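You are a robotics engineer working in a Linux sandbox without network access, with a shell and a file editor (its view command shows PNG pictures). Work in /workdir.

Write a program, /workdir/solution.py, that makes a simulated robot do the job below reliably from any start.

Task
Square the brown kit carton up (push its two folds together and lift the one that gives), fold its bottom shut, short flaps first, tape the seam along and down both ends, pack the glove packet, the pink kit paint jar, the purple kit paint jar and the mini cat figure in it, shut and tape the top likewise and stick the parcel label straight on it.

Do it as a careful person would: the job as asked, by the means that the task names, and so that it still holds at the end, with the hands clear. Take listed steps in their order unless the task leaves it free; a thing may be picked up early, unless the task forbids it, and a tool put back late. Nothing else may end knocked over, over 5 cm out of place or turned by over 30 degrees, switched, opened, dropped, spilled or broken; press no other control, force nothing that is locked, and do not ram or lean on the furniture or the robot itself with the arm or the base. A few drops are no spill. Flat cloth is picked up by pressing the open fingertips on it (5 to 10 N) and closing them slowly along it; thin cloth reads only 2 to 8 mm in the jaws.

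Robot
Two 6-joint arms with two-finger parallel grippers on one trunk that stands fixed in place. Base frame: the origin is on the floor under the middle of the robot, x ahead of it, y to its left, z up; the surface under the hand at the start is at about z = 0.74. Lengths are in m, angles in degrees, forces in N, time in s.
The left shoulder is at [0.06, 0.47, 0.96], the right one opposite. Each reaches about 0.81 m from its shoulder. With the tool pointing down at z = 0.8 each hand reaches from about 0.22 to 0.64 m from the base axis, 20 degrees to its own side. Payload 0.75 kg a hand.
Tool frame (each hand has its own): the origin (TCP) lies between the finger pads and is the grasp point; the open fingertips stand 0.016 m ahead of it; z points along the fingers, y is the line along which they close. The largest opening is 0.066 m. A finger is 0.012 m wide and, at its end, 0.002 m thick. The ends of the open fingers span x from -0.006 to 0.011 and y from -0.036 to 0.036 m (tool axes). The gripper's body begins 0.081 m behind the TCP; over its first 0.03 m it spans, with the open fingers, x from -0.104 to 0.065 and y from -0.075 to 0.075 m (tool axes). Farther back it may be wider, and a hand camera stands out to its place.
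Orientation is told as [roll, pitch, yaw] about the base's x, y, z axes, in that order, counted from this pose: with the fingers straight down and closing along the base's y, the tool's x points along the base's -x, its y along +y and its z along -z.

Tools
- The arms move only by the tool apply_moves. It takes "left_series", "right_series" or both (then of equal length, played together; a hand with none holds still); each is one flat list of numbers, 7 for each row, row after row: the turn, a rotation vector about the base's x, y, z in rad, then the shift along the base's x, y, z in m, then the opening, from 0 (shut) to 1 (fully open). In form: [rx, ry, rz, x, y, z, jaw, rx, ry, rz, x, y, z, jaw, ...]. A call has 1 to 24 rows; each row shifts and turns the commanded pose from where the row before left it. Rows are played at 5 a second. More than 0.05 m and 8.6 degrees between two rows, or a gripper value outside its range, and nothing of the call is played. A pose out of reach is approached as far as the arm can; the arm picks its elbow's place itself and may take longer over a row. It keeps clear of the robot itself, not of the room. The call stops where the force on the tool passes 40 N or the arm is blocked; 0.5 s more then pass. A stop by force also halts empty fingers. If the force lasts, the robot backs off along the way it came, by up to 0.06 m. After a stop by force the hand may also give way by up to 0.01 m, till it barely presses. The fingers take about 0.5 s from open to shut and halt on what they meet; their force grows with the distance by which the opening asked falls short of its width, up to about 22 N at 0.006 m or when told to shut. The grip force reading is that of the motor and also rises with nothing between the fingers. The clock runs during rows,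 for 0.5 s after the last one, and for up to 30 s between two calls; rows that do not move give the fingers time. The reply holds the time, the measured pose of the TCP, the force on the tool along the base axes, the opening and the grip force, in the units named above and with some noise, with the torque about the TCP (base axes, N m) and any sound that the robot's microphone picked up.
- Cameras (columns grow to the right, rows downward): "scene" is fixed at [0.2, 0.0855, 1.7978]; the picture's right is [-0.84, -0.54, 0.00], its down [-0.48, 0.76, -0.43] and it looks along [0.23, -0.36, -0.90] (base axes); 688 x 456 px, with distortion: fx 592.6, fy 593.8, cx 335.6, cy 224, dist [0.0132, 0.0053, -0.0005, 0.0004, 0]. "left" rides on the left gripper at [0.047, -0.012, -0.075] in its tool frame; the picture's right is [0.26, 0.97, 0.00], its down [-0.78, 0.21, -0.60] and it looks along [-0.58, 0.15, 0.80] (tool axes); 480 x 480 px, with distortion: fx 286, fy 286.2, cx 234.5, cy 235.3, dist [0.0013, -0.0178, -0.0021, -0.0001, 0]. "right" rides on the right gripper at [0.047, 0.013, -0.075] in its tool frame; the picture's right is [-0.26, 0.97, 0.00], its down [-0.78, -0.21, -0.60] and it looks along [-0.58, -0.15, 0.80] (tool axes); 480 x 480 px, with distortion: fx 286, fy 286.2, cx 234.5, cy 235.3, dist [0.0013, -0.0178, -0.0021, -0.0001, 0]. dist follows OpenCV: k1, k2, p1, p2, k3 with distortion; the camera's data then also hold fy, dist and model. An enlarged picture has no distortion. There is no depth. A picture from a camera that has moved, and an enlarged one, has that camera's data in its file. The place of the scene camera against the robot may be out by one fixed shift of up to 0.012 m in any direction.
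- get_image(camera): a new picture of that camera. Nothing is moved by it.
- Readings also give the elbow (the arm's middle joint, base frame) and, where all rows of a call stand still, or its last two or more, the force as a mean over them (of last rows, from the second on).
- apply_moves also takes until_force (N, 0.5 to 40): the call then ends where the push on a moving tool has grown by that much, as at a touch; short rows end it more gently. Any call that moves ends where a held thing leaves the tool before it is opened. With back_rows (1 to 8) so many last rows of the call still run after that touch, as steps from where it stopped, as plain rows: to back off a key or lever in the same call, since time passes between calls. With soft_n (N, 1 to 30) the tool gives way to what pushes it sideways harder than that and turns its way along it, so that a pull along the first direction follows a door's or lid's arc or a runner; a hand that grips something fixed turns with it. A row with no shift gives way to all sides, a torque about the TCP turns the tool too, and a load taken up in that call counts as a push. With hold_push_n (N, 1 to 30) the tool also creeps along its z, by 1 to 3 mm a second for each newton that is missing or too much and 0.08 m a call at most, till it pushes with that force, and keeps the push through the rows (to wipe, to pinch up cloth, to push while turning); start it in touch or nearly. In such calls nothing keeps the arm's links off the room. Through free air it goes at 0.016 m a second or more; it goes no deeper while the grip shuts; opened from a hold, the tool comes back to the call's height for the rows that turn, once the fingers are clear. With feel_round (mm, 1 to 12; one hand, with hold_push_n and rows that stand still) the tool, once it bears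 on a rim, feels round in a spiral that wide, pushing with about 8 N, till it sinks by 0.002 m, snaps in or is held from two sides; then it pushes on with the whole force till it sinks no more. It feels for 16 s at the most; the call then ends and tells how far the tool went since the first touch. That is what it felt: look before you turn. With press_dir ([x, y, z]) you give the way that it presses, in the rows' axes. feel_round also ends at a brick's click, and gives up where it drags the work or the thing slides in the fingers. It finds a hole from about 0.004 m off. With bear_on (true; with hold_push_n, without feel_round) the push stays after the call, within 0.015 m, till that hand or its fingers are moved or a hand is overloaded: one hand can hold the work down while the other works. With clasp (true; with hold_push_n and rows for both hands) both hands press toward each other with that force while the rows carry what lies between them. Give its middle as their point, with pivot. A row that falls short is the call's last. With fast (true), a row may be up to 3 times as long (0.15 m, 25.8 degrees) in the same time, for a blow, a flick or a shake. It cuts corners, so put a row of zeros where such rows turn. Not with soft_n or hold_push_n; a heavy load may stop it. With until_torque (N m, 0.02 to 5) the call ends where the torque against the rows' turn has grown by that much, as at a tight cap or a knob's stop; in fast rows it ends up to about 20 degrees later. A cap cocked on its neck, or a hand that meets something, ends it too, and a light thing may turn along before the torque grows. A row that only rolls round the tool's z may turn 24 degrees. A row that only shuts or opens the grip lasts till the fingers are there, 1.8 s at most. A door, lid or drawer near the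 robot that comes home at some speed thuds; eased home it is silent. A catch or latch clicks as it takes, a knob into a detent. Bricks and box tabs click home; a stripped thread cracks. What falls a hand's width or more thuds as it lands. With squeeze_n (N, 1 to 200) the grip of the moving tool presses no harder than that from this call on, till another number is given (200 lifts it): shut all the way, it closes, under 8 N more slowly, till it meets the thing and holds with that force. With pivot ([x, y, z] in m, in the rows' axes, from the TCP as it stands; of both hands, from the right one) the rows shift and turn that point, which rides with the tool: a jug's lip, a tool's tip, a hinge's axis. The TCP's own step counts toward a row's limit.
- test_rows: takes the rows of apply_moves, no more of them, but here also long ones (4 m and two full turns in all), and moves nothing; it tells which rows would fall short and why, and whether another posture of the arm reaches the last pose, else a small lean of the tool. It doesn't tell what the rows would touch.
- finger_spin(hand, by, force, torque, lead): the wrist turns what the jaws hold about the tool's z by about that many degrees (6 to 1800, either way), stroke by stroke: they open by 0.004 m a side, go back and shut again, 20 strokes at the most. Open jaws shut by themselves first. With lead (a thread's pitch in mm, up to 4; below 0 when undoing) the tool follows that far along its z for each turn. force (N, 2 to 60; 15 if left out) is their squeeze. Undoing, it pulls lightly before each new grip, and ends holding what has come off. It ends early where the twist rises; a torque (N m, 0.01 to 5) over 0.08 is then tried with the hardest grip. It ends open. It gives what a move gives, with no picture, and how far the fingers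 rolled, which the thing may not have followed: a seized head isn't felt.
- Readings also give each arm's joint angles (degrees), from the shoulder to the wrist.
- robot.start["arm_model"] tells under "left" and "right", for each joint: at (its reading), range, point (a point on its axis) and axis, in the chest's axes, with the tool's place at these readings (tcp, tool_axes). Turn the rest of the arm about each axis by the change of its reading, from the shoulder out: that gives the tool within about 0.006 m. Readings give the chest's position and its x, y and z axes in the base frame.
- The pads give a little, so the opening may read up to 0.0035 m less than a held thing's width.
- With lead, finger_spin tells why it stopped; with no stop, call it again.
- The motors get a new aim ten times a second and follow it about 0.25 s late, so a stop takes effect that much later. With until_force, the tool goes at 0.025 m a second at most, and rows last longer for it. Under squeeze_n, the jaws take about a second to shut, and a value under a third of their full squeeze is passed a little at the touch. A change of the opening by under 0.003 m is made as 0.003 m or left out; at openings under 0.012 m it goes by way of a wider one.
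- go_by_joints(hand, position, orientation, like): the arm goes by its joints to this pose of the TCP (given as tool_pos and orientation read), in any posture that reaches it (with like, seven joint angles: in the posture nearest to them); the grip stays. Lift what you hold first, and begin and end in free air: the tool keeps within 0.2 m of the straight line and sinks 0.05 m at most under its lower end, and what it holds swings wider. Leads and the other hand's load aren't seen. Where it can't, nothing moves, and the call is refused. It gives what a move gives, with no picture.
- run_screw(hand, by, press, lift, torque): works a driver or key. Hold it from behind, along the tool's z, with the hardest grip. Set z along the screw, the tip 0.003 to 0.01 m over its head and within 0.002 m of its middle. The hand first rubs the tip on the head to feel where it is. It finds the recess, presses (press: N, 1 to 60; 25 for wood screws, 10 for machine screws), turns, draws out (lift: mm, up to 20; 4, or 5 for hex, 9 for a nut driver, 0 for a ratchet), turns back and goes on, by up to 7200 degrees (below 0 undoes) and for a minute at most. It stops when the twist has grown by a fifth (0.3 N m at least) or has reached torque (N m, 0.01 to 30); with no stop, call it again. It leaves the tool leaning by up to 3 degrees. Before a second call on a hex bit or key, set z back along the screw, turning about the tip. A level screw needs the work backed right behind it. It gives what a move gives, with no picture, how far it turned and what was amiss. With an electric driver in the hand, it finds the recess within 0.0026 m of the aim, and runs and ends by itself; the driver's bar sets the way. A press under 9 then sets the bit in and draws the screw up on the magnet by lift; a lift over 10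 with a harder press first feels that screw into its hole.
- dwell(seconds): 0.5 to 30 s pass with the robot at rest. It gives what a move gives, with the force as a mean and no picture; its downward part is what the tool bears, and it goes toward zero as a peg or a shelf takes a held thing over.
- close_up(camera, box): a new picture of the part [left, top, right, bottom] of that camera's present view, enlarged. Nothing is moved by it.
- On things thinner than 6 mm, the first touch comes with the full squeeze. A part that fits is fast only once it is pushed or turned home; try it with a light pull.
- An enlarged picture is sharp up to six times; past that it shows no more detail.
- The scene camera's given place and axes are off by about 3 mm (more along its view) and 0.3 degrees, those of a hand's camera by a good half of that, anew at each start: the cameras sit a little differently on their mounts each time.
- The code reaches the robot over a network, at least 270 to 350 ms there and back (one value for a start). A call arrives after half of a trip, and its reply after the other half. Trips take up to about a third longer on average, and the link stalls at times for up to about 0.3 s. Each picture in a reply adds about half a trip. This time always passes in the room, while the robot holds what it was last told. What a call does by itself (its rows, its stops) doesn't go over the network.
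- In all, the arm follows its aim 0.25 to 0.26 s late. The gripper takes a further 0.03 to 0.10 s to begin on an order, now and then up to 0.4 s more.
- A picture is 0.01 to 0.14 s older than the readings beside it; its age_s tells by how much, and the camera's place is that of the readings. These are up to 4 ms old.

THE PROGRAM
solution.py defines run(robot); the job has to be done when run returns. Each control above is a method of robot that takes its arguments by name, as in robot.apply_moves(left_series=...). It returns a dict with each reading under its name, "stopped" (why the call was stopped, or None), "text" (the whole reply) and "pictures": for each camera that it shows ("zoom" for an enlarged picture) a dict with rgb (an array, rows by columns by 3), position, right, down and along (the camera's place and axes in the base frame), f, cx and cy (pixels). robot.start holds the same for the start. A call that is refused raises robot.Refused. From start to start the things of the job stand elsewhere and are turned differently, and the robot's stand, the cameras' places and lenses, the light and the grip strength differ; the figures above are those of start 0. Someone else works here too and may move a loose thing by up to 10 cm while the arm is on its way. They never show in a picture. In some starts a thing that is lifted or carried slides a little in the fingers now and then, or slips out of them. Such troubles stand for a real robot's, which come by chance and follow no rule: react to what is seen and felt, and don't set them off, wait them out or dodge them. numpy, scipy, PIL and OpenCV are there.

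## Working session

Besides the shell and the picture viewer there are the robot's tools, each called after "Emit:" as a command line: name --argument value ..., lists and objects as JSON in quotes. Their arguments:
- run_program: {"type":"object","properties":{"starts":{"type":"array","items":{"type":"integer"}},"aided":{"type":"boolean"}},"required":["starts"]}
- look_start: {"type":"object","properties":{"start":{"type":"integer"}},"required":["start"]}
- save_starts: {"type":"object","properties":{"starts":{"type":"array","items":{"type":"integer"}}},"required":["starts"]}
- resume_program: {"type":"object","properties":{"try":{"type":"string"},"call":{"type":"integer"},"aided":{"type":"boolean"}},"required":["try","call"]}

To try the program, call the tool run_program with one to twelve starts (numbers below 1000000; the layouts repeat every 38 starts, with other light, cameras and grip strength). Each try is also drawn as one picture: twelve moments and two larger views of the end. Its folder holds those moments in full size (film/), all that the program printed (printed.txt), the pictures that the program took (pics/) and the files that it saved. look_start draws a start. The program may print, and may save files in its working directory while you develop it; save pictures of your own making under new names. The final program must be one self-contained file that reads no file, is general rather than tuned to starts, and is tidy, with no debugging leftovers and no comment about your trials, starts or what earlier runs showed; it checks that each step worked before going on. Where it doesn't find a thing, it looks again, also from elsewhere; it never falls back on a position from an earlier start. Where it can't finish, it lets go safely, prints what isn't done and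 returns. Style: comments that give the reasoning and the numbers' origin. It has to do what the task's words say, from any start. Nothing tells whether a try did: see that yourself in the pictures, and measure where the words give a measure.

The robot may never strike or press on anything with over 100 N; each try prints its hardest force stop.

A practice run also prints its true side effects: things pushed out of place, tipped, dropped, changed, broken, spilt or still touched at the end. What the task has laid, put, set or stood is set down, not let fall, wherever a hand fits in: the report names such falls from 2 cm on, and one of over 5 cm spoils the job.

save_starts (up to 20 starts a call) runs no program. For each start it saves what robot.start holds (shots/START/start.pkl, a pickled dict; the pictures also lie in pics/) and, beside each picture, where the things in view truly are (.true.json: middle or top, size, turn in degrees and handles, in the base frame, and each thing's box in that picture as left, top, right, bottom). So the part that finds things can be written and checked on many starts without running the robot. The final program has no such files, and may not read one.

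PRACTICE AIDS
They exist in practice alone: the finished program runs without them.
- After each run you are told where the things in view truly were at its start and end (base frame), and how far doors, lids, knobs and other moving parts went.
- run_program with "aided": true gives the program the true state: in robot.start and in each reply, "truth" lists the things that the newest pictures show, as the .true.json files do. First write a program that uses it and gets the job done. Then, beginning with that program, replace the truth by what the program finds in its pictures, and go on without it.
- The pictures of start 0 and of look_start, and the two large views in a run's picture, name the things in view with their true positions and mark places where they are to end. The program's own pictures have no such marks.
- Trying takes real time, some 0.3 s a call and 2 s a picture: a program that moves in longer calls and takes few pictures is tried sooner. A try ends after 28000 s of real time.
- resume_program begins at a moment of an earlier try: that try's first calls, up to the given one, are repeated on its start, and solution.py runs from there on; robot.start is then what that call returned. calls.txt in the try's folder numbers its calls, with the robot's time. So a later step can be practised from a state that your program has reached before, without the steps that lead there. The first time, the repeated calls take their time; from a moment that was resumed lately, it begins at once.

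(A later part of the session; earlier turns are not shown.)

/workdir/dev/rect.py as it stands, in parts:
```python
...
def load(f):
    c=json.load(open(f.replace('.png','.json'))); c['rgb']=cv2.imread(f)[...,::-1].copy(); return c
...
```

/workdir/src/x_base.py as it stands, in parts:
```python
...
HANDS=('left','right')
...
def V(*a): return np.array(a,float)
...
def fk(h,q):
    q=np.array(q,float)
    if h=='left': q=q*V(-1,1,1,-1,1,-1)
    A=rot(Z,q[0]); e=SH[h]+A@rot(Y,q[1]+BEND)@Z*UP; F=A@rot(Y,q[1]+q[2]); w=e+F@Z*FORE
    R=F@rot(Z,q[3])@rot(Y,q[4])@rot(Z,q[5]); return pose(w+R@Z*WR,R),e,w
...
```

```bash
cd /workdir && cat exp/e6.py && cat dev/dry.py && cat dev/rect.py && cat dev/fit1.py && ls runs
```

```text
def run(robot):
    b=Bot(robot,STATE)
    yaw=-90; e=rot(Z,yaw)@X; t=np.cross(Z,e); O=V(0.474,-0.105,TABLE)-0.11*e
    def P(a,z,c=0): return O+a*e+z*Z+c*t
    def hand(tip,sg,tilt):
        z=-Z*np.cos(np.radians(tilt))+sg*e*np.sin(np.radians(tilt)); T=tool(tip,z,sg*t)
        return shifted(T,-T[:3,:3]@V(0.008,0,0.016))
    L=hand(P(-0.03,0.01),1,35); R=hand(P(0.40,0.01),-1,17)
    for h,T in (('left',L),('right',R)):
        log(ik(h,T)); b.joints(h,shifted(T,[0,0,0.1])); settle(b,h,T)
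        b.by(h,[0,0,-0.04],until_force=6,v=0.02); b.say('touch',[h])
    b.look(P(0.18,0),0.2); b.angles()
    b.move(left=shifted(b.cmd['left'],e*0.03),right=shifted(b.cmd['right'],-e*0.035),v=0.03); b.say('push'); b.angles()
    b.move(right=shifted(b.cmd['right'],-e*0.01),v=0.03); b.say('push'); b.angles()
    b.pic('right'); b.pic('left'); b.ck('pushed')
    R0=b.cmd['right']
    for a in (8,16,25,35,45,60,75,90):
        r=np.radians(a); b.go('right',shifted(R0,0.15*(e*(np.cos(r)-1)+Z*np.sin(r))),v=0.05); b.say(f'a{a}'); b.angles()
        if a in (25,60,90): b.look(P(0.18,0.05),0.2); b.ck(f'a{a}')
"""dry.py start: runs solution.py against a kinematic stand-in (no physics) to catch code errors and unreachable poses"""
import sys,os,pickle,json,numpy as np
from scipy.spatial.transform import Rotation as Rot
K={}; exec(open('/workdir/src/x_base.py').read(),K)
s=int(sys.argv[1]); st=pickle.load(open(f'/workdir/shots/{s}/start.pkl','rb'))
T={}
for c in ('scene','left','right'):
    for t in json.load(open(f'/workdir/shots/{s}/pics/000_{c}.true.json'))['things']: T[t['name']+str(t.get('centre'))]=t
st['truth']=list(T.values())
G={}; exec(compile(open('/workdir/solution.py').read(),'solution.py','exec'),G)
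class Robot:
    class Refused(Exception): pass
    def __init__(s):
        s.start=st; s.rd=dict(st); s.n=0; s.bad=0
        if G.get('STATE'): s.rd.update(G['STATE']['rd'])
        s.cmd={h:K['rpy'](s.rd[h+'_tool_pos'],s.rd[h+'_orientation']) for h in ('left','right')}
        if G.get('STATE'): s.cmd={h:T.copy() for h,T in G['STATE']['cmd'].items()}
    def put(s,h,T,jump=False):
        q0=np.delete(s.rd[h+'_joint angles'],2); q=K['near_ik'](h,T,q0); s.cmd[h]=T
        if q is None or (not jump and np.abs(q-q0).max()>40) or abs(q[4])<10:
            s.bad+=1
            if s.bad<12: print('call',s.n,h,'BAD',K['r3'](T[:3,3]),'from',K['r3'](q0,0),'to',None if K['ik'](h,T) is None else K['r3'](K['ik'](h,T) if q is None else q,0))
        if q is not None: s.rd[h+'_joint angles']=list(np.insert(q,2,0))
        s.rd[h+'_tool_pos']=list(T[:3,3]); s.rd[h+'_orientation']=K['ori'](T)
    def reply(s): s.n+=1; return dict(s.rd,text='',stopped=None,pictures=dict(st['pictures'],zoom=st['pictures']['scene']),truth=st['truth'])
    def apply_moves(s,left_series=None,right_series=None,**k):
        for h,r in (('left',left_series),('right',right_series)):
            for row in np.reshape(r or [],(-1,7)):
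                assert np.linalg.norm(row[:3])<=np.radians(8.6) and np.linalg.norm(row[3:6])<=0.05
                s.put(h,K['pose'](s.cmd[h][:3,3]+row[3:6],Rot.from_rotvec(row[:3]).as_matrix()@s.cmd[h][:3,:3])); s.rd[h+'_grip_width']=row[6]*0.066
        return s.reply()
    def go_by_joints(s,hand,position,orientation,like=None):
        if like: s.rd[hand+'_joint angles']=like
        s.put(hand,K['rpy'](position,orientation),True); return s.reply()
    def __getattr__(s,n): return lambda **k:s.reply()
os.makedirs('/tmp/dry',exist_ok=True); os.chdir('/tmp/dry'); open('log.txt','w').close()
r=Robot(); G['run'](r); print('dry ok',r.n,'calls',r.bad,'bad')
import numpy as np, cv2, json
def load(f):
    c=json.load(open(f.replace('.png','.json'))); c['rgb']=cv2.imread(f)[...,::-1].copy(); return c
def proj(c,P):
    d=np.asarray(P,float)-c['position']; z=d@c['along']; x=d@c['right']/z; y=d@c['down']/z
    if 'dist' in c:
        k1,k2,p1,p2,k3=c['dist']; r=x*x+y*y; k=1+k1*r+k2*r*r+k3*r**3
        x,y=x*k+2*p1*x*y+p2*(r+2*x*x),y*k+p1*(r+2*y*y)+2*p2*x*y
    return np.stack([c['cx']+c['f']*x,c['cy']+c.get('fy',c['f'])*y],-1)
def rect(c,o,u,v,ur,vr,res=0.0004,grid=0.02):
    a=np.arange(ur[0],ur[1],res); b=np.arange(vr[1],vr[0],-res)
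    P=np.array(o)+a[None,:,None]*np.array(u)+b[:,None,None]*np.array(v)
    m=proj(c,P).astype(np.float32); im=cv2.remap(c['rgb'][...,::-1].copy(),m[...,0],m[...,1],cv2.INTER_CUBIC)
    if grid:
        o2=im.copy()
        for t in np.arange(np.ceil(ur[0]/grid)*grid,ur[1],grid):
            x=int(round((t-ur[0])/res)); cv2.line(o2,(x,0),(x,im.shape[0]),(0,255,0),1); cv2.putText(im,f'{t*1e3:.0f}',(x+1,im.shape[0]-3),0,0.35,(0,0,255))
        for t in np.arange(np.ceil(vr[0]/grid)*grid,vr[1],grid):
            y=int(round((vr[1]-t)/res)); cv2.line(o2,(0,y),(im.shape[1],y),(0,255,0),1); cv2.putText(im,f'{t*1e3:.0f}',(1,y-2),0,0.35,(0,0,255))
        im=cv2.addWeighted(im,0.75,o2,0.25,0)
    return im
exec(open('src/x_base.py').read())
from scipy.optimize import least_squares
np.set_printoptions(precision=2,suppress=True,linewidth=170)
def axes(h,q):
    T0=fk(h,q)[0]; J=np.zeros((6,6))
    for i in range(6):
        d=np.zeros(6); d[i]=1e-3; T=fk(h,q+d)[0]; J[:3,i]=(T[:3,3]-T0[:3,3])/np.radians(1e-3); J[3:,i]=rotvec(T0,T)/np.radians(1e-3)
    return J
def grav(h,q):
    # torques of unit masses at the elbow, the wrist and the TCP
    def hts(q): T,e,w=fk(h,q); return V(e[2],w[2],T[2,3],T[2,0])
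    return np.array([-(hts(q+np.eye(6)[i]*1e-3)-hts(q))/np.radians(1e-3) for i in range(6)])
for run in ('014_start30','014_start32'):
  D=pickle.load(open(f'runs/{run}/id.pkl','rb'))
  for h in HANDS:
    d=[x for x in D if x['h']==h]
    qc=np.array([x['qc'] for x in d]); qm=np.array([near_ik(h,rpy(x['rd'][h+'_tool_pos'],x['rd'][h+'_orientation']),x['qc']) for x in d]); qr=np.array([np.delete(x['rd'][h+'_joint angles'],2) for x in d])
    E=qr-qc; dq=np.diff(qc,axis=0,prepend=qc[:1]); G=np.array([grav(h,q) for q in qr])
    print(run,h,'joint reading vs ik',(qm-qr).std(0))
    for j in range(6):
        m=(np.abs(dq[:,j])>4); A=np.column_stack([np.sign(dq[m,j]),G[m,j,:3],np.ones(m.sum())]); c=np.linalg.lstsq(A,E[m,j],rcond=1e-3)[0]
        print('  j',j,'n',m.sum(),'coef',c,'res',(A@c-E[m,j]).std().round(2))
    C=np.array([x['truth']['centre'] for x in d]); til=np.array([x['truth']['tilt'] for x in d]); yaw=np.array([x['truth']['yaw'] for x in d])
    Ts=np.array([rpy(x['rd'][h+'_tool_pos'],x['rd'][h+'_orientation']) for x in d]); Js=np.array([axes(h,q) for q in qr])
    def pred(p,mode):
        dq=np.tile(p[6:12],(len(d),1))
        if mode>=1: dq=dq+p[12:18]*np.tanh((G[:,:,2]+G[:,:,1]*0.5+G[:,:,3]*-0.01)*100)
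        if mode>=2: dq=dq+p[18:24]*G[:,:,2]/0.3
        dx=np.einsum('nij,nj->ni',Js,np.radians(dq))
        R=Rot.from_rotvec(dx[:,3:]).as_matrix()@Ts[:,:3,:3]; P=Ts[:,:3,3]+dx[:,:3]+R@p[:3]+(p[24:27] if mode>=3 else 0)
        Ro=R@Rot.from_rotvec(p[3:6]).as_matrix()@R0
        return P,np.degrees(np.arccos(np.clip(Ro[:,2,2],-1,1))),np.degrees(np.arctan2(Ro[:,1,0],Ro[:,0,0]))
    best=None
    for a in range(0,360,10):
        R0=DOWN@rot(Z,a); _,t_,y_=pred(np.zeros(27),0); c=np.abs(wrap(y_-yaw)).mean()
        if best is None or c<best[0]: best=(c,a)
    R0=DOWN@rot(Z,best[1])
    for mode in range(4):
        def res(p):
            P,t_,y_=pred(p,mode); return np.r_[((P-C)*1e3).ravel(),(t_-til),wrap(y_-yaw)*(til<50),p[6:]*0.3]
        s=least_squares(res,np.zeros(27),loss='soft_l1'); P,t_,y_=pred(s.x,mode)
        print(' mode',mode,'pos rms',((P-C)*1e3).std(0),'tilt',(t_-til).std().round(2),'off',s.x[6:12],'play',s.x[12:18],'flex',s.x[18:24],s.x[24:]*1e3,'inhand',s.x[:3]*1e3)
002_start1
004_start4
005_start4
006_start4
007_start4
008_start4
009_start4
010_start4
011_start4
012_start35
013_start30
013_start31
013_start32
014_start30
014_start32
```

View /workdir/start0/pics/000_scene.png

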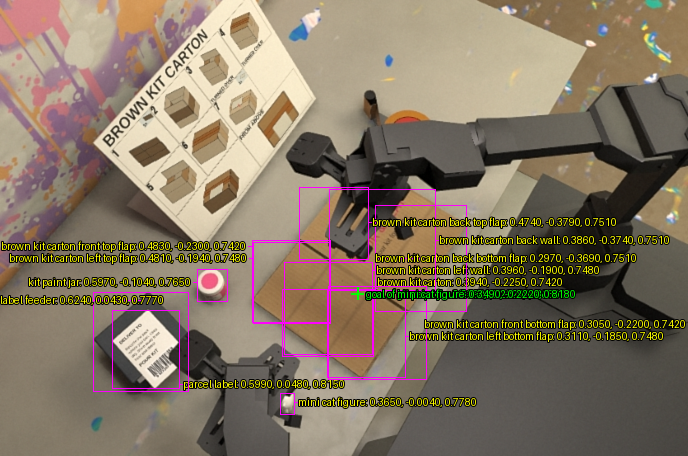

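```bash
cd /workdir && python3 - <<'E'
import json
for s in range(38):
    T={}
    for c in ('scene','left','right'):
        for t in json.load(open(f'shots/{s}/pics/000_{c}.true.json'))['things']: T.setdefault(t['name'],t)
    def f(n):
        k=[t for m,t in T.items() if n in m and 'centre' in t]
        return '%5.2f %5.2f %4d'%(k[0]['centre'][0],k[0]['centre'][1],k[0].get('yaw',0)) if k else '       -        '
    c=T['brown kit carton']
    print('%2d'%s,'C','%5.2f %5.2f %4d'%(c['centre'][0],c['centre'][1],c['yaw']),'|G',f('tape gun'),'|F',f('feeder'),'|',f('glove')[:11],'|',f('pink')[:11],'|',f('purple')[:11],'|',f('cat')[:11],'|L',f('leaflet')[:11])
print(list(T))
E
```

```text
 0 C  0.39 -0.23  -93 |G        -         |F  0.62  0.04 -102 |  0.37  0.15 |        -    |        -    |  0.36 -0.00 |L        -   
 1 C  0.49 -0.24 -112 |G        -         |F  0.51  0.19 -108 |  0.35  0.10 |        -    |        -    |  0.49  0.07 |L        -   
 2 C  0.44 -0.14  -67 |G        -         |F  0.68  0.18 -104 |  0.37  0.07 |        -    |        -    |  0.54  0.09 |L        -   
 3 C  0.44 -0.25  -85 |G        -         |F  0.54 -0.00  -78 |  0.30 -0.06 |        -    |        -    |  0.35  0.07 |L        -   Traceback (most recent call last):
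  File "<stdin>", line 9, in <module>
KeyError: 'brown kit carton'
```

```bash
cd /workdir && python3 - <<'E'
import json,collections
names=collections.Counter()
for s in range(38):
    T=[]
    for c in ('scene','left','right'):
        for t in json.load(open(f'shots/{s}/pics/000_{c}.true.json'))['things']:
            if not any(u['name']==t['name'] and u.get('centre')==t.get('centre') for u in T): T.append(t)
    for t in T: names[t['name']]+=1
    def f(n,i=0):
        k=[t for t in T if t['name']==n and 'centre' in t]
        return '%5.2f %5.2f %4d'%(k[i]['centre'][0],k[i]['centre'][1],k[i].get('yaw',0)) if len(k)>i else '       -        '
    print('%2d'%s,'C',f('brown kit carton'),'|G',f('red tape gun'),'|F',f('label feeder'),'|',f('glove packet'),'|',f('kit paint jar')[:11],'|',f('kit paint jar',1)[:11],'|',f('mini cat figure'))
print(names)
E
```

```text
 0 C  0.39 -0.23  -93 |G        -         |F  0.62  0.04 -102 |  0.37  0.15  -45 |  0.60 -0.10 |  0.45  0.02 |  0.36 -0.00  121
 1 C  0.49 -0.24 -112 |G        -         |F  0.51  0.19 -108 |  0.35  0.10   71 |  0.34 -0.08 |  0.38  0.19 |  0.49  0.07  104
 2 C  0.44 -0.14  -67 |G        -         |F  0.68  0.18 -104 |  0.37  0.07 -167 |  0.45  0.36 |  0.53  0.17 |  0.54  0.09  166
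 3 C  0.44 -0.25  -85 |G        -         |F  0.54 -0.00  -78 |  0.30 -0.06 -104 |  0.38 -0.05 |  0.46  0.17 |  0.35  0.07  -15
 4 C        -         |G        -         |F  0.51  0.24  -89 |  0.41  0.07  -18 |  0.51  0.04 |  0.34  0.18 |  0.32  0.02    3
 5 C  0.42 -0.16  -90 |G        -         |F        -         |  0.29  0.05   60 |  0.43  0.09 |  0.58 -0.02 |  0.49  0.28   71
 6 C  0.40 -0.01 -108 |G        -         |F  0.63  0.16 -111 |  0.35  0.35   67 |  0.34  0.23 |  0.47  0.25 |  0.44  0.17 -100
 7 C  0.42 -0.25  -78 |G  0.49 -0.64  -10 |F        -         |  0.49 -0.04   94 |  0.52  0.16 |  0.62 -0.09 |  0.38  0.02  122
 8 C        -         |G  0.46 -0.65    7 |F        -         |  0.41 -0.03 -121 |  0.34  0.15 |  0.45  0.15 |  0.54 -0.04   -8
 9 C  0.44 -0.16 -105 |G        -         |F  0.58  0.14  -62 |  0.29  0.05 -111 |  0.36  0.15 |  0.45  0.16 |  0.41  0.04   51
10 C        -         |G        -         |F        -         |  0.38  0.17  102 |  0.59  0.02 |  0.39  0.04 |  0.47  0.09  109
11 C  0.37 -0.19  -88 |G        -         |F  0.59  0.14  -72 |  0.44  0.10  149 |  0.41 -0.02 |  0.46  0.19 |  0.28  0.00   65
12 C        -         |G        -         |F  0.64  0.11  -86 |  0.45  0.05   79 |  0.33  0.16 |  0.40  0.25 |  0.53  0.01  -90
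13 C        -         |G        -         |F  0.59  0.20  -84 |  0.43  0.08  -43 |  0.60  0.02 |  0.45  0.18 |  0.32 -0.01  138
14 C  0.47 -0.20  -90 |G        -         |F  0.62  0.10  -90 |  0.33 -0.04  128 |  0.52 -0.02 |  0.45  0.17 |  0.31  0.10   25
15 C  0.44 -0.27 -100 |G        -         |F  0.62  0.07 -114 |  0.52  0.24  -35 |  0.54 -0.07 |  0.41 -0.05 |  0.63 -0.13   -2
16 C  0.39 -0.13 -118 |G        -         |F  0.44  0.19  -82 |  0.34  0.06   16 |  0.30  0.17 |  0.55 -0.04 |  0.30  0.27  119
17 C  0.40 -0.20  -78 |G        -         |F  0.55  0.07  -61 |  0.40  0.04   52 |  0.35  0.23 |  0.30  0.11 |  0.48  0.25  -74
18 C  0.47 -0.21  -78 |G        -         |F  0.60  0.15  -88 |  0.35  0.32  -36 |  0.34  0.20 |  0.35 -0.02 |  0.47  0.01  127
19 C  0.47 -0.20  -90 |G        -         |F  0.62  0.10  -90 |  0.34  0.06  143 |  0.56 -0.04 |  0.43  0.11 |  0.55  0.20  175
20 C  0.46 -0.14 -104 |G        -         |F  0.66  0.16  -70 |  0.35  0.18  166 |  0.47  0.11 |  0.56  0.29 |  0.47  0.03  101
21 C  0.47 -0.18  -61 |G        -         |F        -         |  0.36  0.21 -141 |  0.45  0.10 |  0.52  0.22 |  0.41  0.35  113
22 C  0.43 -0.13  -65 |G        -         |F        -         |  0.33  0.19  -41 |  0.49  0.20 |  0.43  0.08 |  0.35  0.37    6
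23 C  0.41 -0.20  -91 |G        -         |F  0.63  0.06  -88 |  0.45  0.05  -91 |  0.44  0.27 |  0.35  0.15 |  0.48  0.16  -81
24 C        -         |G        -         |F  0.61  0.07  -94 |  0.40  0.07  177 |  0.64 -0.12 |  0.54 -0.09 |  0.42 -0.03   52
25 C  0.39 -0.07  -89 |G        -         |F  0.57  0.27  -56 |  0.46  0.11  -78 |  0.57  0.03 |  0.38  0.40 |  0.43  0.25  177
26 C  0.45 -0.20  -93 |G        -         |F  0.57  0.14  -90 |  0.39  0.28  160 |  0.29  0.21 |  0.50  0.00 |  0.41 -0.06   25
27 C  0.42 -0.26  -90 |G        -         |F  0.57  0.04  -90 |  0.40  0.02   10 |  0.48  0.18 |  0.31  0.01 |  0.40  0.20 -173
28 C  0.38 -0.10  -55 |G        -         |F  0.54  0.18  -96 |  0.41  0.20  128 |  0.54  0.03 |  0.43  0.34 |  0.51  0.35  -16
29 C  0.42 -0.24  -58 |G        -         |F  0.46  0.12  -93 |  0.33  0.17   -9 |  0.50 -0.04 |  0.38  0.32 |  0.38 -0.02  -10
30 C  0.44 -0.30 -104 |G        -         |F  0.50  0.02  -58 |  0.32  0.13  -11 |  0.33 -0.11 |  0.53  0.18 |  0.52 -0.13  -91
31 C  0.39 -0.28  -61 |G        -         |F  0.45  0.14  -81 |  0.33 -0.06 -159 |  0.47  0.01 |  0.32  0.23 |  0.49 -0.06 -172
32 C        -         |G        -         |F  0.57  0.10 -104 |  0.38 -0.09 -146 |  0.56 -0.03 |  0.37  0.18 |  0.54 -0.13   79
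33 C  0.37 -0.23  -91 |G        -         |F  0.57  0.04  -90 |  0.43 -0.02  -95 |  0.59 -0.11 |  0.32  0.12 |  0.39  0.17  -75
34 C  0.34 -0.13  -85 |G        -         |F  0.61  0.23  -91 |  0.34  0.13  -43 |  0.39  0.28 |  0.45  0.08 |  0.29  0.23    0
35 C  0.47 -0.10  -90 |G        -         |F  0.62  0.20  -90 |  0.44  0.35   91 |  0.57  0.04 |  0.50  0.23 |  0.35  0.30  -99
36 C  0.42 -0.12  -95 |G        -         |F  0.68  0.14  -84 |  0.37  0.21  125 |  0.46  0.39 |  0.48  0.06 |  0.37  0.07  -58
37 C  0.41 -0.26  -56 |G        -         |F  0.61  0.14  -54 |  0.42  0.08  -22 |  0.56 -0.08 |  0.43 -0.04 |  0.32  0.33  -75
Counter({'kit paint jar': 76, 'glove packet': 38, 'brown kit carton inside': 38, 'mini cat figure': 38, 'parcel label': 38, 'brown kit carton left bottom flap': 38, 'brown kit carton left wall': 38, 'brown kit carton front bottom flap': 38, 'brown kit carton left top flap': 38, 'brown kit carton back bottom flap': 37, 'brown kit carton back wall': 37, 'brown kit carton front top flap': 37, 'label feeder': 32, 'brown kit carton back top flap': 32, 'brown kit carton': 31, 'red tape gun': 2, 'leaflet': 2, 'brown kit carton right bottom flap': 2, 'brown kit carton right wall': 1})
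```

```bash
cd /workdir && python3 dev/fit1.py 2>&1 | cut -c1-200 | grep -v "mode [012]" ; cat exp/e7.py
```

```text
014_start30 left joint reading vs ik [0.05 0.05 0.08 0.07 0.07 0.07]
  j 0 n 43 coef [-0.18 -0.   -0.   -0.    0.14] res 0.17
  j 1 n 40 coef [-1.13 -3.27  6.03  2.38 -1.91] res 0.25
  j 2 n 41 coef [-0.53  0.   -4.52 -0.82  1.74] res 0.33
  j 3 n 41 coef [-0.36 -0.    0.    3.32  0.03] res 0.37
  j 4 n 45 coef [-0.3  -0.    0.    1.68  0.09] res 0.25
  j 5 n 41 coef [-0.24  0.    0.    0.   -0.12] res 0.49
 mode 3 pos rms [2.95 3.3  3.23] tilt 3.31 off [ 0.4  -0.14  0.26 -1.54 -0.19  1.79] play [ 0.   -0.14  0.26  0.04 -0.03  4.05] flex [ 0.    0.08 -0.37  0.35  0.73  0.  ] [-0.18 -1.13  0.68] inhand [-
014_start30 right joint reading vs ik [0.05 0.05 0.06 0.07 0.06 0.08]
  j 0 n 36 coef [-0.2   0.   -0.   -0.    0.09] res 0.16
  j 1 n 38 coef [-1.03  3.19 -2.43  1.79  1.09] res 0.2
  j 2 n 46 coef [-0.53  0.    3.18 -0.87 -0.23] res 0.24
  j 3 n 43 coef [-0.32 -0.    0.    3.26 -0.07] res 0.21
  j 4 n 41 coef [-0.26  0.    0.    0.68 -0.02] res 0.22
  j 5 n 43 coef [-0.26  0.    0.    0.    0.11] res 0.31
 mode 3 pos rms [1.27 1.32 1.59] tilt 1.3 off [ 0.3   0.15 -0.06 -0.61 -0.12 -0.87] play [-0.    0.15 -0.06 -0.18 -0.11  0.26] flex [ 0.   -0.14 -0.19  0.46  0.55  0.  ] [-1.75 -0.35 -0.15] inhand [-1
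014_start32 left joint reading vs ik [0.05 0.05 0.07 0.07 0.07 0.07]
  j 0 n 43 coef [-0.18  0.    0.    0.    0.09] res 0.15
  j 1 n 40 coef [-1.02  2.71  0.23  1.29  0.22] res 0.23
  j 2 n 41 coef [-0.38 -0.    1.67 -0.28 -0.13] res 0.21
  j 3 n 41 coef [-0.31  0.    0.    3.75  0.06] res 0.3
  j 4 n 45 coef [-0.23 -0.    0.    1.23  0.06] res 0.19
  j 5 n 41 coef [-0.28  0.    0.    0.   -0.1 ] res 0.39
 mode 3 pos rms [0.37 0.44 0.56] tilt 0.33 off [ 0.77 -0.09  0.07 -2.66  0.51 -0.11] play [ 0.   -0.09  0.07 -0.16  0.01  0.23] flex [ 0.    0.14  0.04  0.31 -0.11  0.  ] [ 2.34 -3.    0.11] inhand [-
014_start32 right joint reading vs ik [0.05 0.05 0.07 0.08 0.06 0.08]
  j 0 n 36 coef [-0.24  0.   -0.   -0.    0.02] res 0.12
  j 1 n 38 coef [-0.95  3.4  -1.66  1.28  0.93] res 0.21
  j 2 n 46 coef [-0.51  0.    1.01  0.06 -0.02] res 0.3
  j 3 n 43 coef [-0.29  0.    0.    2.98 -0.05] res 0.19
  j 4 n 41 coef [-0.3   0.    0.    0.49 -0.02] res 0.22
  j 5 n 43 coef [-0.32  0.    0.    0.    0.02] res 0.31
 mode 3 pos rms [0.37 0.34 0.57] tilt 0.31 off [ 0.1  -0.02  0.06 -0.24  0.43 -0.01] play [ 0.   -0.02  0.06  0.03 -0.01 -0.08] flex [-0.   -0.11 -0.03  0.15  0.11 -0.  ] [ 2.14  0.35 -0.29] inhand [0
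def run(robot):
    b=Bot(robot,STATE); rng=np.random.default_rng(1); D=[]
    park={'left':rpy([0.2,0.55,1.1],[0,0,0]),'right':rpy([0.2,-0.55,1.1],[0,0,0])}
    items=[t for t in robot.start['truth'] if t['name'] in('glove packet','kit paint jar')]
    for h in HANDS: b.joints(h,park[h])
    used=[]
    for h in ('right','left'):
        sg=1 if h=='right' else -1
        t=min([t for t in items if t not in used],key=lambda t:np.linalg.norm(V(*t['centre'])-SH[h])); used.append(t)
        yaw=(t['yaw']+90)%180-90 if 'glove' in t['name'] else 30*sg
        T=rpy(V(*t['centre'])+[0,0,0.008],[0,0,yaw]); idx=[u.get('centre') for u in robot.start['truth']].index(t['centre'])
        b.joints(h,shifted(T,[0,0,0.12])); b.mem['off']={}; settle(b,h,shifted(T,[0,0,0.06])); settle(b,h,T); b.grip(h,0); b.say('grip',[h]); b.by(h,[0,0,0.2])
        log(h,t['name'],idx)
        q=b.q(h)
        for i in range(110):
            while True:
                big=i%3==0
                qn=V(rng.uniform(-25,65),rng.uniform(-25,60),rng.uniform(35,145),rng.uniform(-130,130),rng.uniform(20,105),rng.uniform(-150,150)) if big else q+rng.normal(size=6)*rng.choice([0.5,2,5])
                ok=(qn>LO+5).all() and (qn<HI-5).all() and 15<qn[4]<110
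                for s in np.linspace(0.1,1,10):
                    T,e,w=fk(h,q+(qn-q)*s); p=T[:3,3]
                    ok=ok and 0.93<p[2]<1.2 and w[2]>0.97 and 0.25<p[0]<0.58 and -0.75<p[1]*sg<0.1 and T[2,2]<0.3
                if ok: break
            try: r=jgo(b,h,fk(h,qn)[0],q=qn,v=0.2,w=40)
            except robot.Refused as ex: log('refused',ex); break
            D.append(dict(h=h,qc=qn,cmd=b.cmd[h],rd={k:v for k,v in r.items() if k.startswith(h)},truth=r['truth'][idx] if idx<len(r['truth']) else None,stopped=r['stopped'],text=r['text']))
            q=qn
        jgo(b,h,park[h])
    pickle.dump(D,open('id.pkl','wb'))
```

```bash
cd /workdir && cat > dev/fit2.py <<'E'
exec(open('src/x_base.py').read())
from scipy.optimize import least_squares
np.set_printoptions(precision=2,suppress=True,linewidth=170)
def grav(h,q):
    def hts(q): T,e,w=fk(h,q); return V(e[2],w[2],T[2,3],0.1*T[2,0])
    return np.array([-(hts(q+np.eye(6)[i]*1e-3)-hts(q))/np.radians(1e-3) for i in range(6)])
Es=[];Gs=[];Ds=[];ids=[]
for k,run in enumerate(('014_start30','014_start32')):
  D=pickle.load(open(f'runs/{run}/id.pkl','rb'))
  for i,h in enumerate(HANDS):
    d=[x for x in D if x['h']==h]
    qc=np.array([x['qc'] for x in d]); qr=np.array([np.delete(x['rd'][h+'_joint angles'],2) for x in d])
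    Es.append(qr-qc); Ds.append(np.diff(qc,axis=0,prepend=qc[:1])); Gs.append(np.array([grav(h,q) for q in qr])); ids+=[2*k+i]*len(d)
E=np.vstack(Es);G=np.vstack(Gs);dq=np.vstack(Ds);ids=np.array(ids)
for j in range(6):
    m=np.abs(dq[:,j])>4
    for cols in ([0,1,2,3],[0,1,2],[1,2],[2]):
        A=np.column_stack([np.sign(dq[m,j]),G[m,j][:,cols]]); c=np.linalg.lstsq(A,E[m,j],rcond=1e-3)[0]; r=A@c-E[m,j]
        print(j,cols,c,'res',r.std().round(2),[r[ids[m]==k].mean().round(2) for k in range(4)])
# small moves: how does the error evolve?
import matplotlib; matplotlib.use('Agg'); import matplotlib.pyplot as P
f,ax=P.subplots(2,3,figsize=(13,7))
for j in range(6):
    m=np.abs(dq[:,j])>4; A=np.column_stack([np.sign(dq[:,j]),G[:,j]]); c=np.linalg.lstsq(A[m],E[m,j],rcond=1e-3)[0]
    e=E[:,j]-G[:,j]@c[1:]; a=ax.flat[j]; a.scatter(np.clip(dq[1:,j]-e[:-1],-8,8),e[1:],s=5,c=ids[1:]); a.grid(); a.set_title(f'j{j}')
P.savefig('v/a.png',dpi=70)
E
python3 dev/fit2.py
```

```text
0 [0, 1, 2, 3] [-0.2  0.  -0.  -0.   0. ] res 0.16 [np.float64(-0.14), np.float64(-0.09), np.float64(-0.09), np.float64(-0.02)]
0 [0, 1, 2] [-0.2  0.  -0.  -0. ] res 0.16 [np.float64(-0.14), np.float64(-0.09), np.float64(-0.09), np.float64(-0.02)]
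0 [1, 2] [-0.2 -0.  -0. ] res 0.16 [np.float64(-0.14), np.float64(-0.09), np.float64(-0.09), np.float64(-0.02)]
0 [2] [-0.2 -0. ] res 0.16 [np.float64(-0.14), np.float64(-0.09), np.float64(-0.09), np.float64(-0.02)]
1 [0, 1, 2, 3] [-1.06  1.67  0.84  1.53 -0.74] res 0.26 [np.float64(0.1), np.float64(-0.11), np.float64(0.03), np.float64(-0.05)]
1 [0, 1, 2] [-1.05  1.66  0.88  1.53] res 0.27 [np.float64(0.1), np.float64(-0.11), np.float64(0.03), np.float64(-0.05)]
1 [1, 2] [-1.    1.83  1.09] res 0.28 [np.float64(0.13), np.float64(-0.11), np.float64(0.06), np.float64(-0.06)]
1 [2] [-0.99  2.69] res 0.3 [np.float64(0.12), np.float64(-0.12), np.float64(0.05), np.float64(-0.07)]
2 [0, 1, 2, 3] [-0.48 -0.    1.55 -0.47  0.49] res 0.29 [np.float64(0.06), np.float64(-0.09), np.float64(0.05), np.float64(-0.0)]
2 [0, 1, 2] [-0.48  0.    1.55 -0.48] res 0.29 [np.float64(0.05), np.float64(-0.09), np.float64(0.05), np.float64(-0.0)]
2 [1, 2] [-0.48  1.55 -0.48] res 0.29 [np.float64(0.05), np.float64(-0.09), np.float64(0.05), np.float64(-0.0)]
2 [2] [-0.48  0.8 ] res 0.3 [np.float64(0.04), np.float64(-0.1), np.float64(0.03), np.float64(-0.02)]
3 [0, 1, 2, 3] [-0.33 -0.    0.    3.25 -0.52] res 0.28 [np.float64(-0.03), np.float64(0.06), np.float64(-0.06), np.float64(0.05)]
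3 [0, 1, 2] [-0.33  0.    0.    3.25] res 0.28 [np.float64(-0.03), np.float64(0.07), np.float64(-0.06), np.float64(0.06)]
3 [1, 2] [-0.33  0.    3.25] res 0.28 [np.float64(-0.03), np.float64(0.07), np.float64(-0.06), np.float64(0.06)]
3 [2] [-0.33  3.25] res 0.28 [np.float64(-0.03), np.float64(0.07), np.float64(-0.06), np.float64(0.06)]
4 [0, 1, 2, 3] [-0.26  0.    0.    0.86 -1.39] res 0.23 [np.float64(-0.07), np.float64(0.03), np.float64(-0.04), np.float64(0.02)]
4 [0, 1, 2] [-0.26  0.    0.    0.99] res 0.23 [np.float64(-0.09), np.float64(0.02), np.float64(-0.05), np.float64(0.01)]
4 [1, 2] [-0.26  0.    0.99] res 0.23 [np.float64(-0.09), np.float64(0.02), np.float64(-0.05), np.float64(0.01)]
4 [2] [-0.26  0.99] res 0.23 [np.float64(-0.09), np.float64(0.02), np.float64(-0.05), np.float64(0.01)]
5 [0, 1, 2, 3] [-0.27  0.    0.   -0.   -1.73] res 0.38 [np.float64(0.14), np.float64(-0.09), np.float64(0.12), np.float64(-0.01)]
5 [0, 1, 2] [-0.28  0.    0.    0.  ] res 0.39 [np.float64(0.11), np.float64(-0.11), np.float64(0.1), np.float64(-0.02)]
5 [1, 2] [-0.28  0.    0.  ] res 0.39 [np.float64(0.11), np.float64(-0.11), np.float64(0.1), np.float64(-0.02)]
5 [2] [-0.28  0.  ] res 0.39 [np.float64(0.11), np.float64(-0.11), np.float64(0.1), np.float64(-0.02)]Traceback (most recent call last):
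  File "/workdir/dev/fit2.py", line 21, in <module>
    import matplotlib; matplotlib.use('Agg'); import matplotlib.pyplot as P
    ^^^^^^^^^^^^^^^^^
ModuleNotFoundError: No module named 'matplotlib'
```

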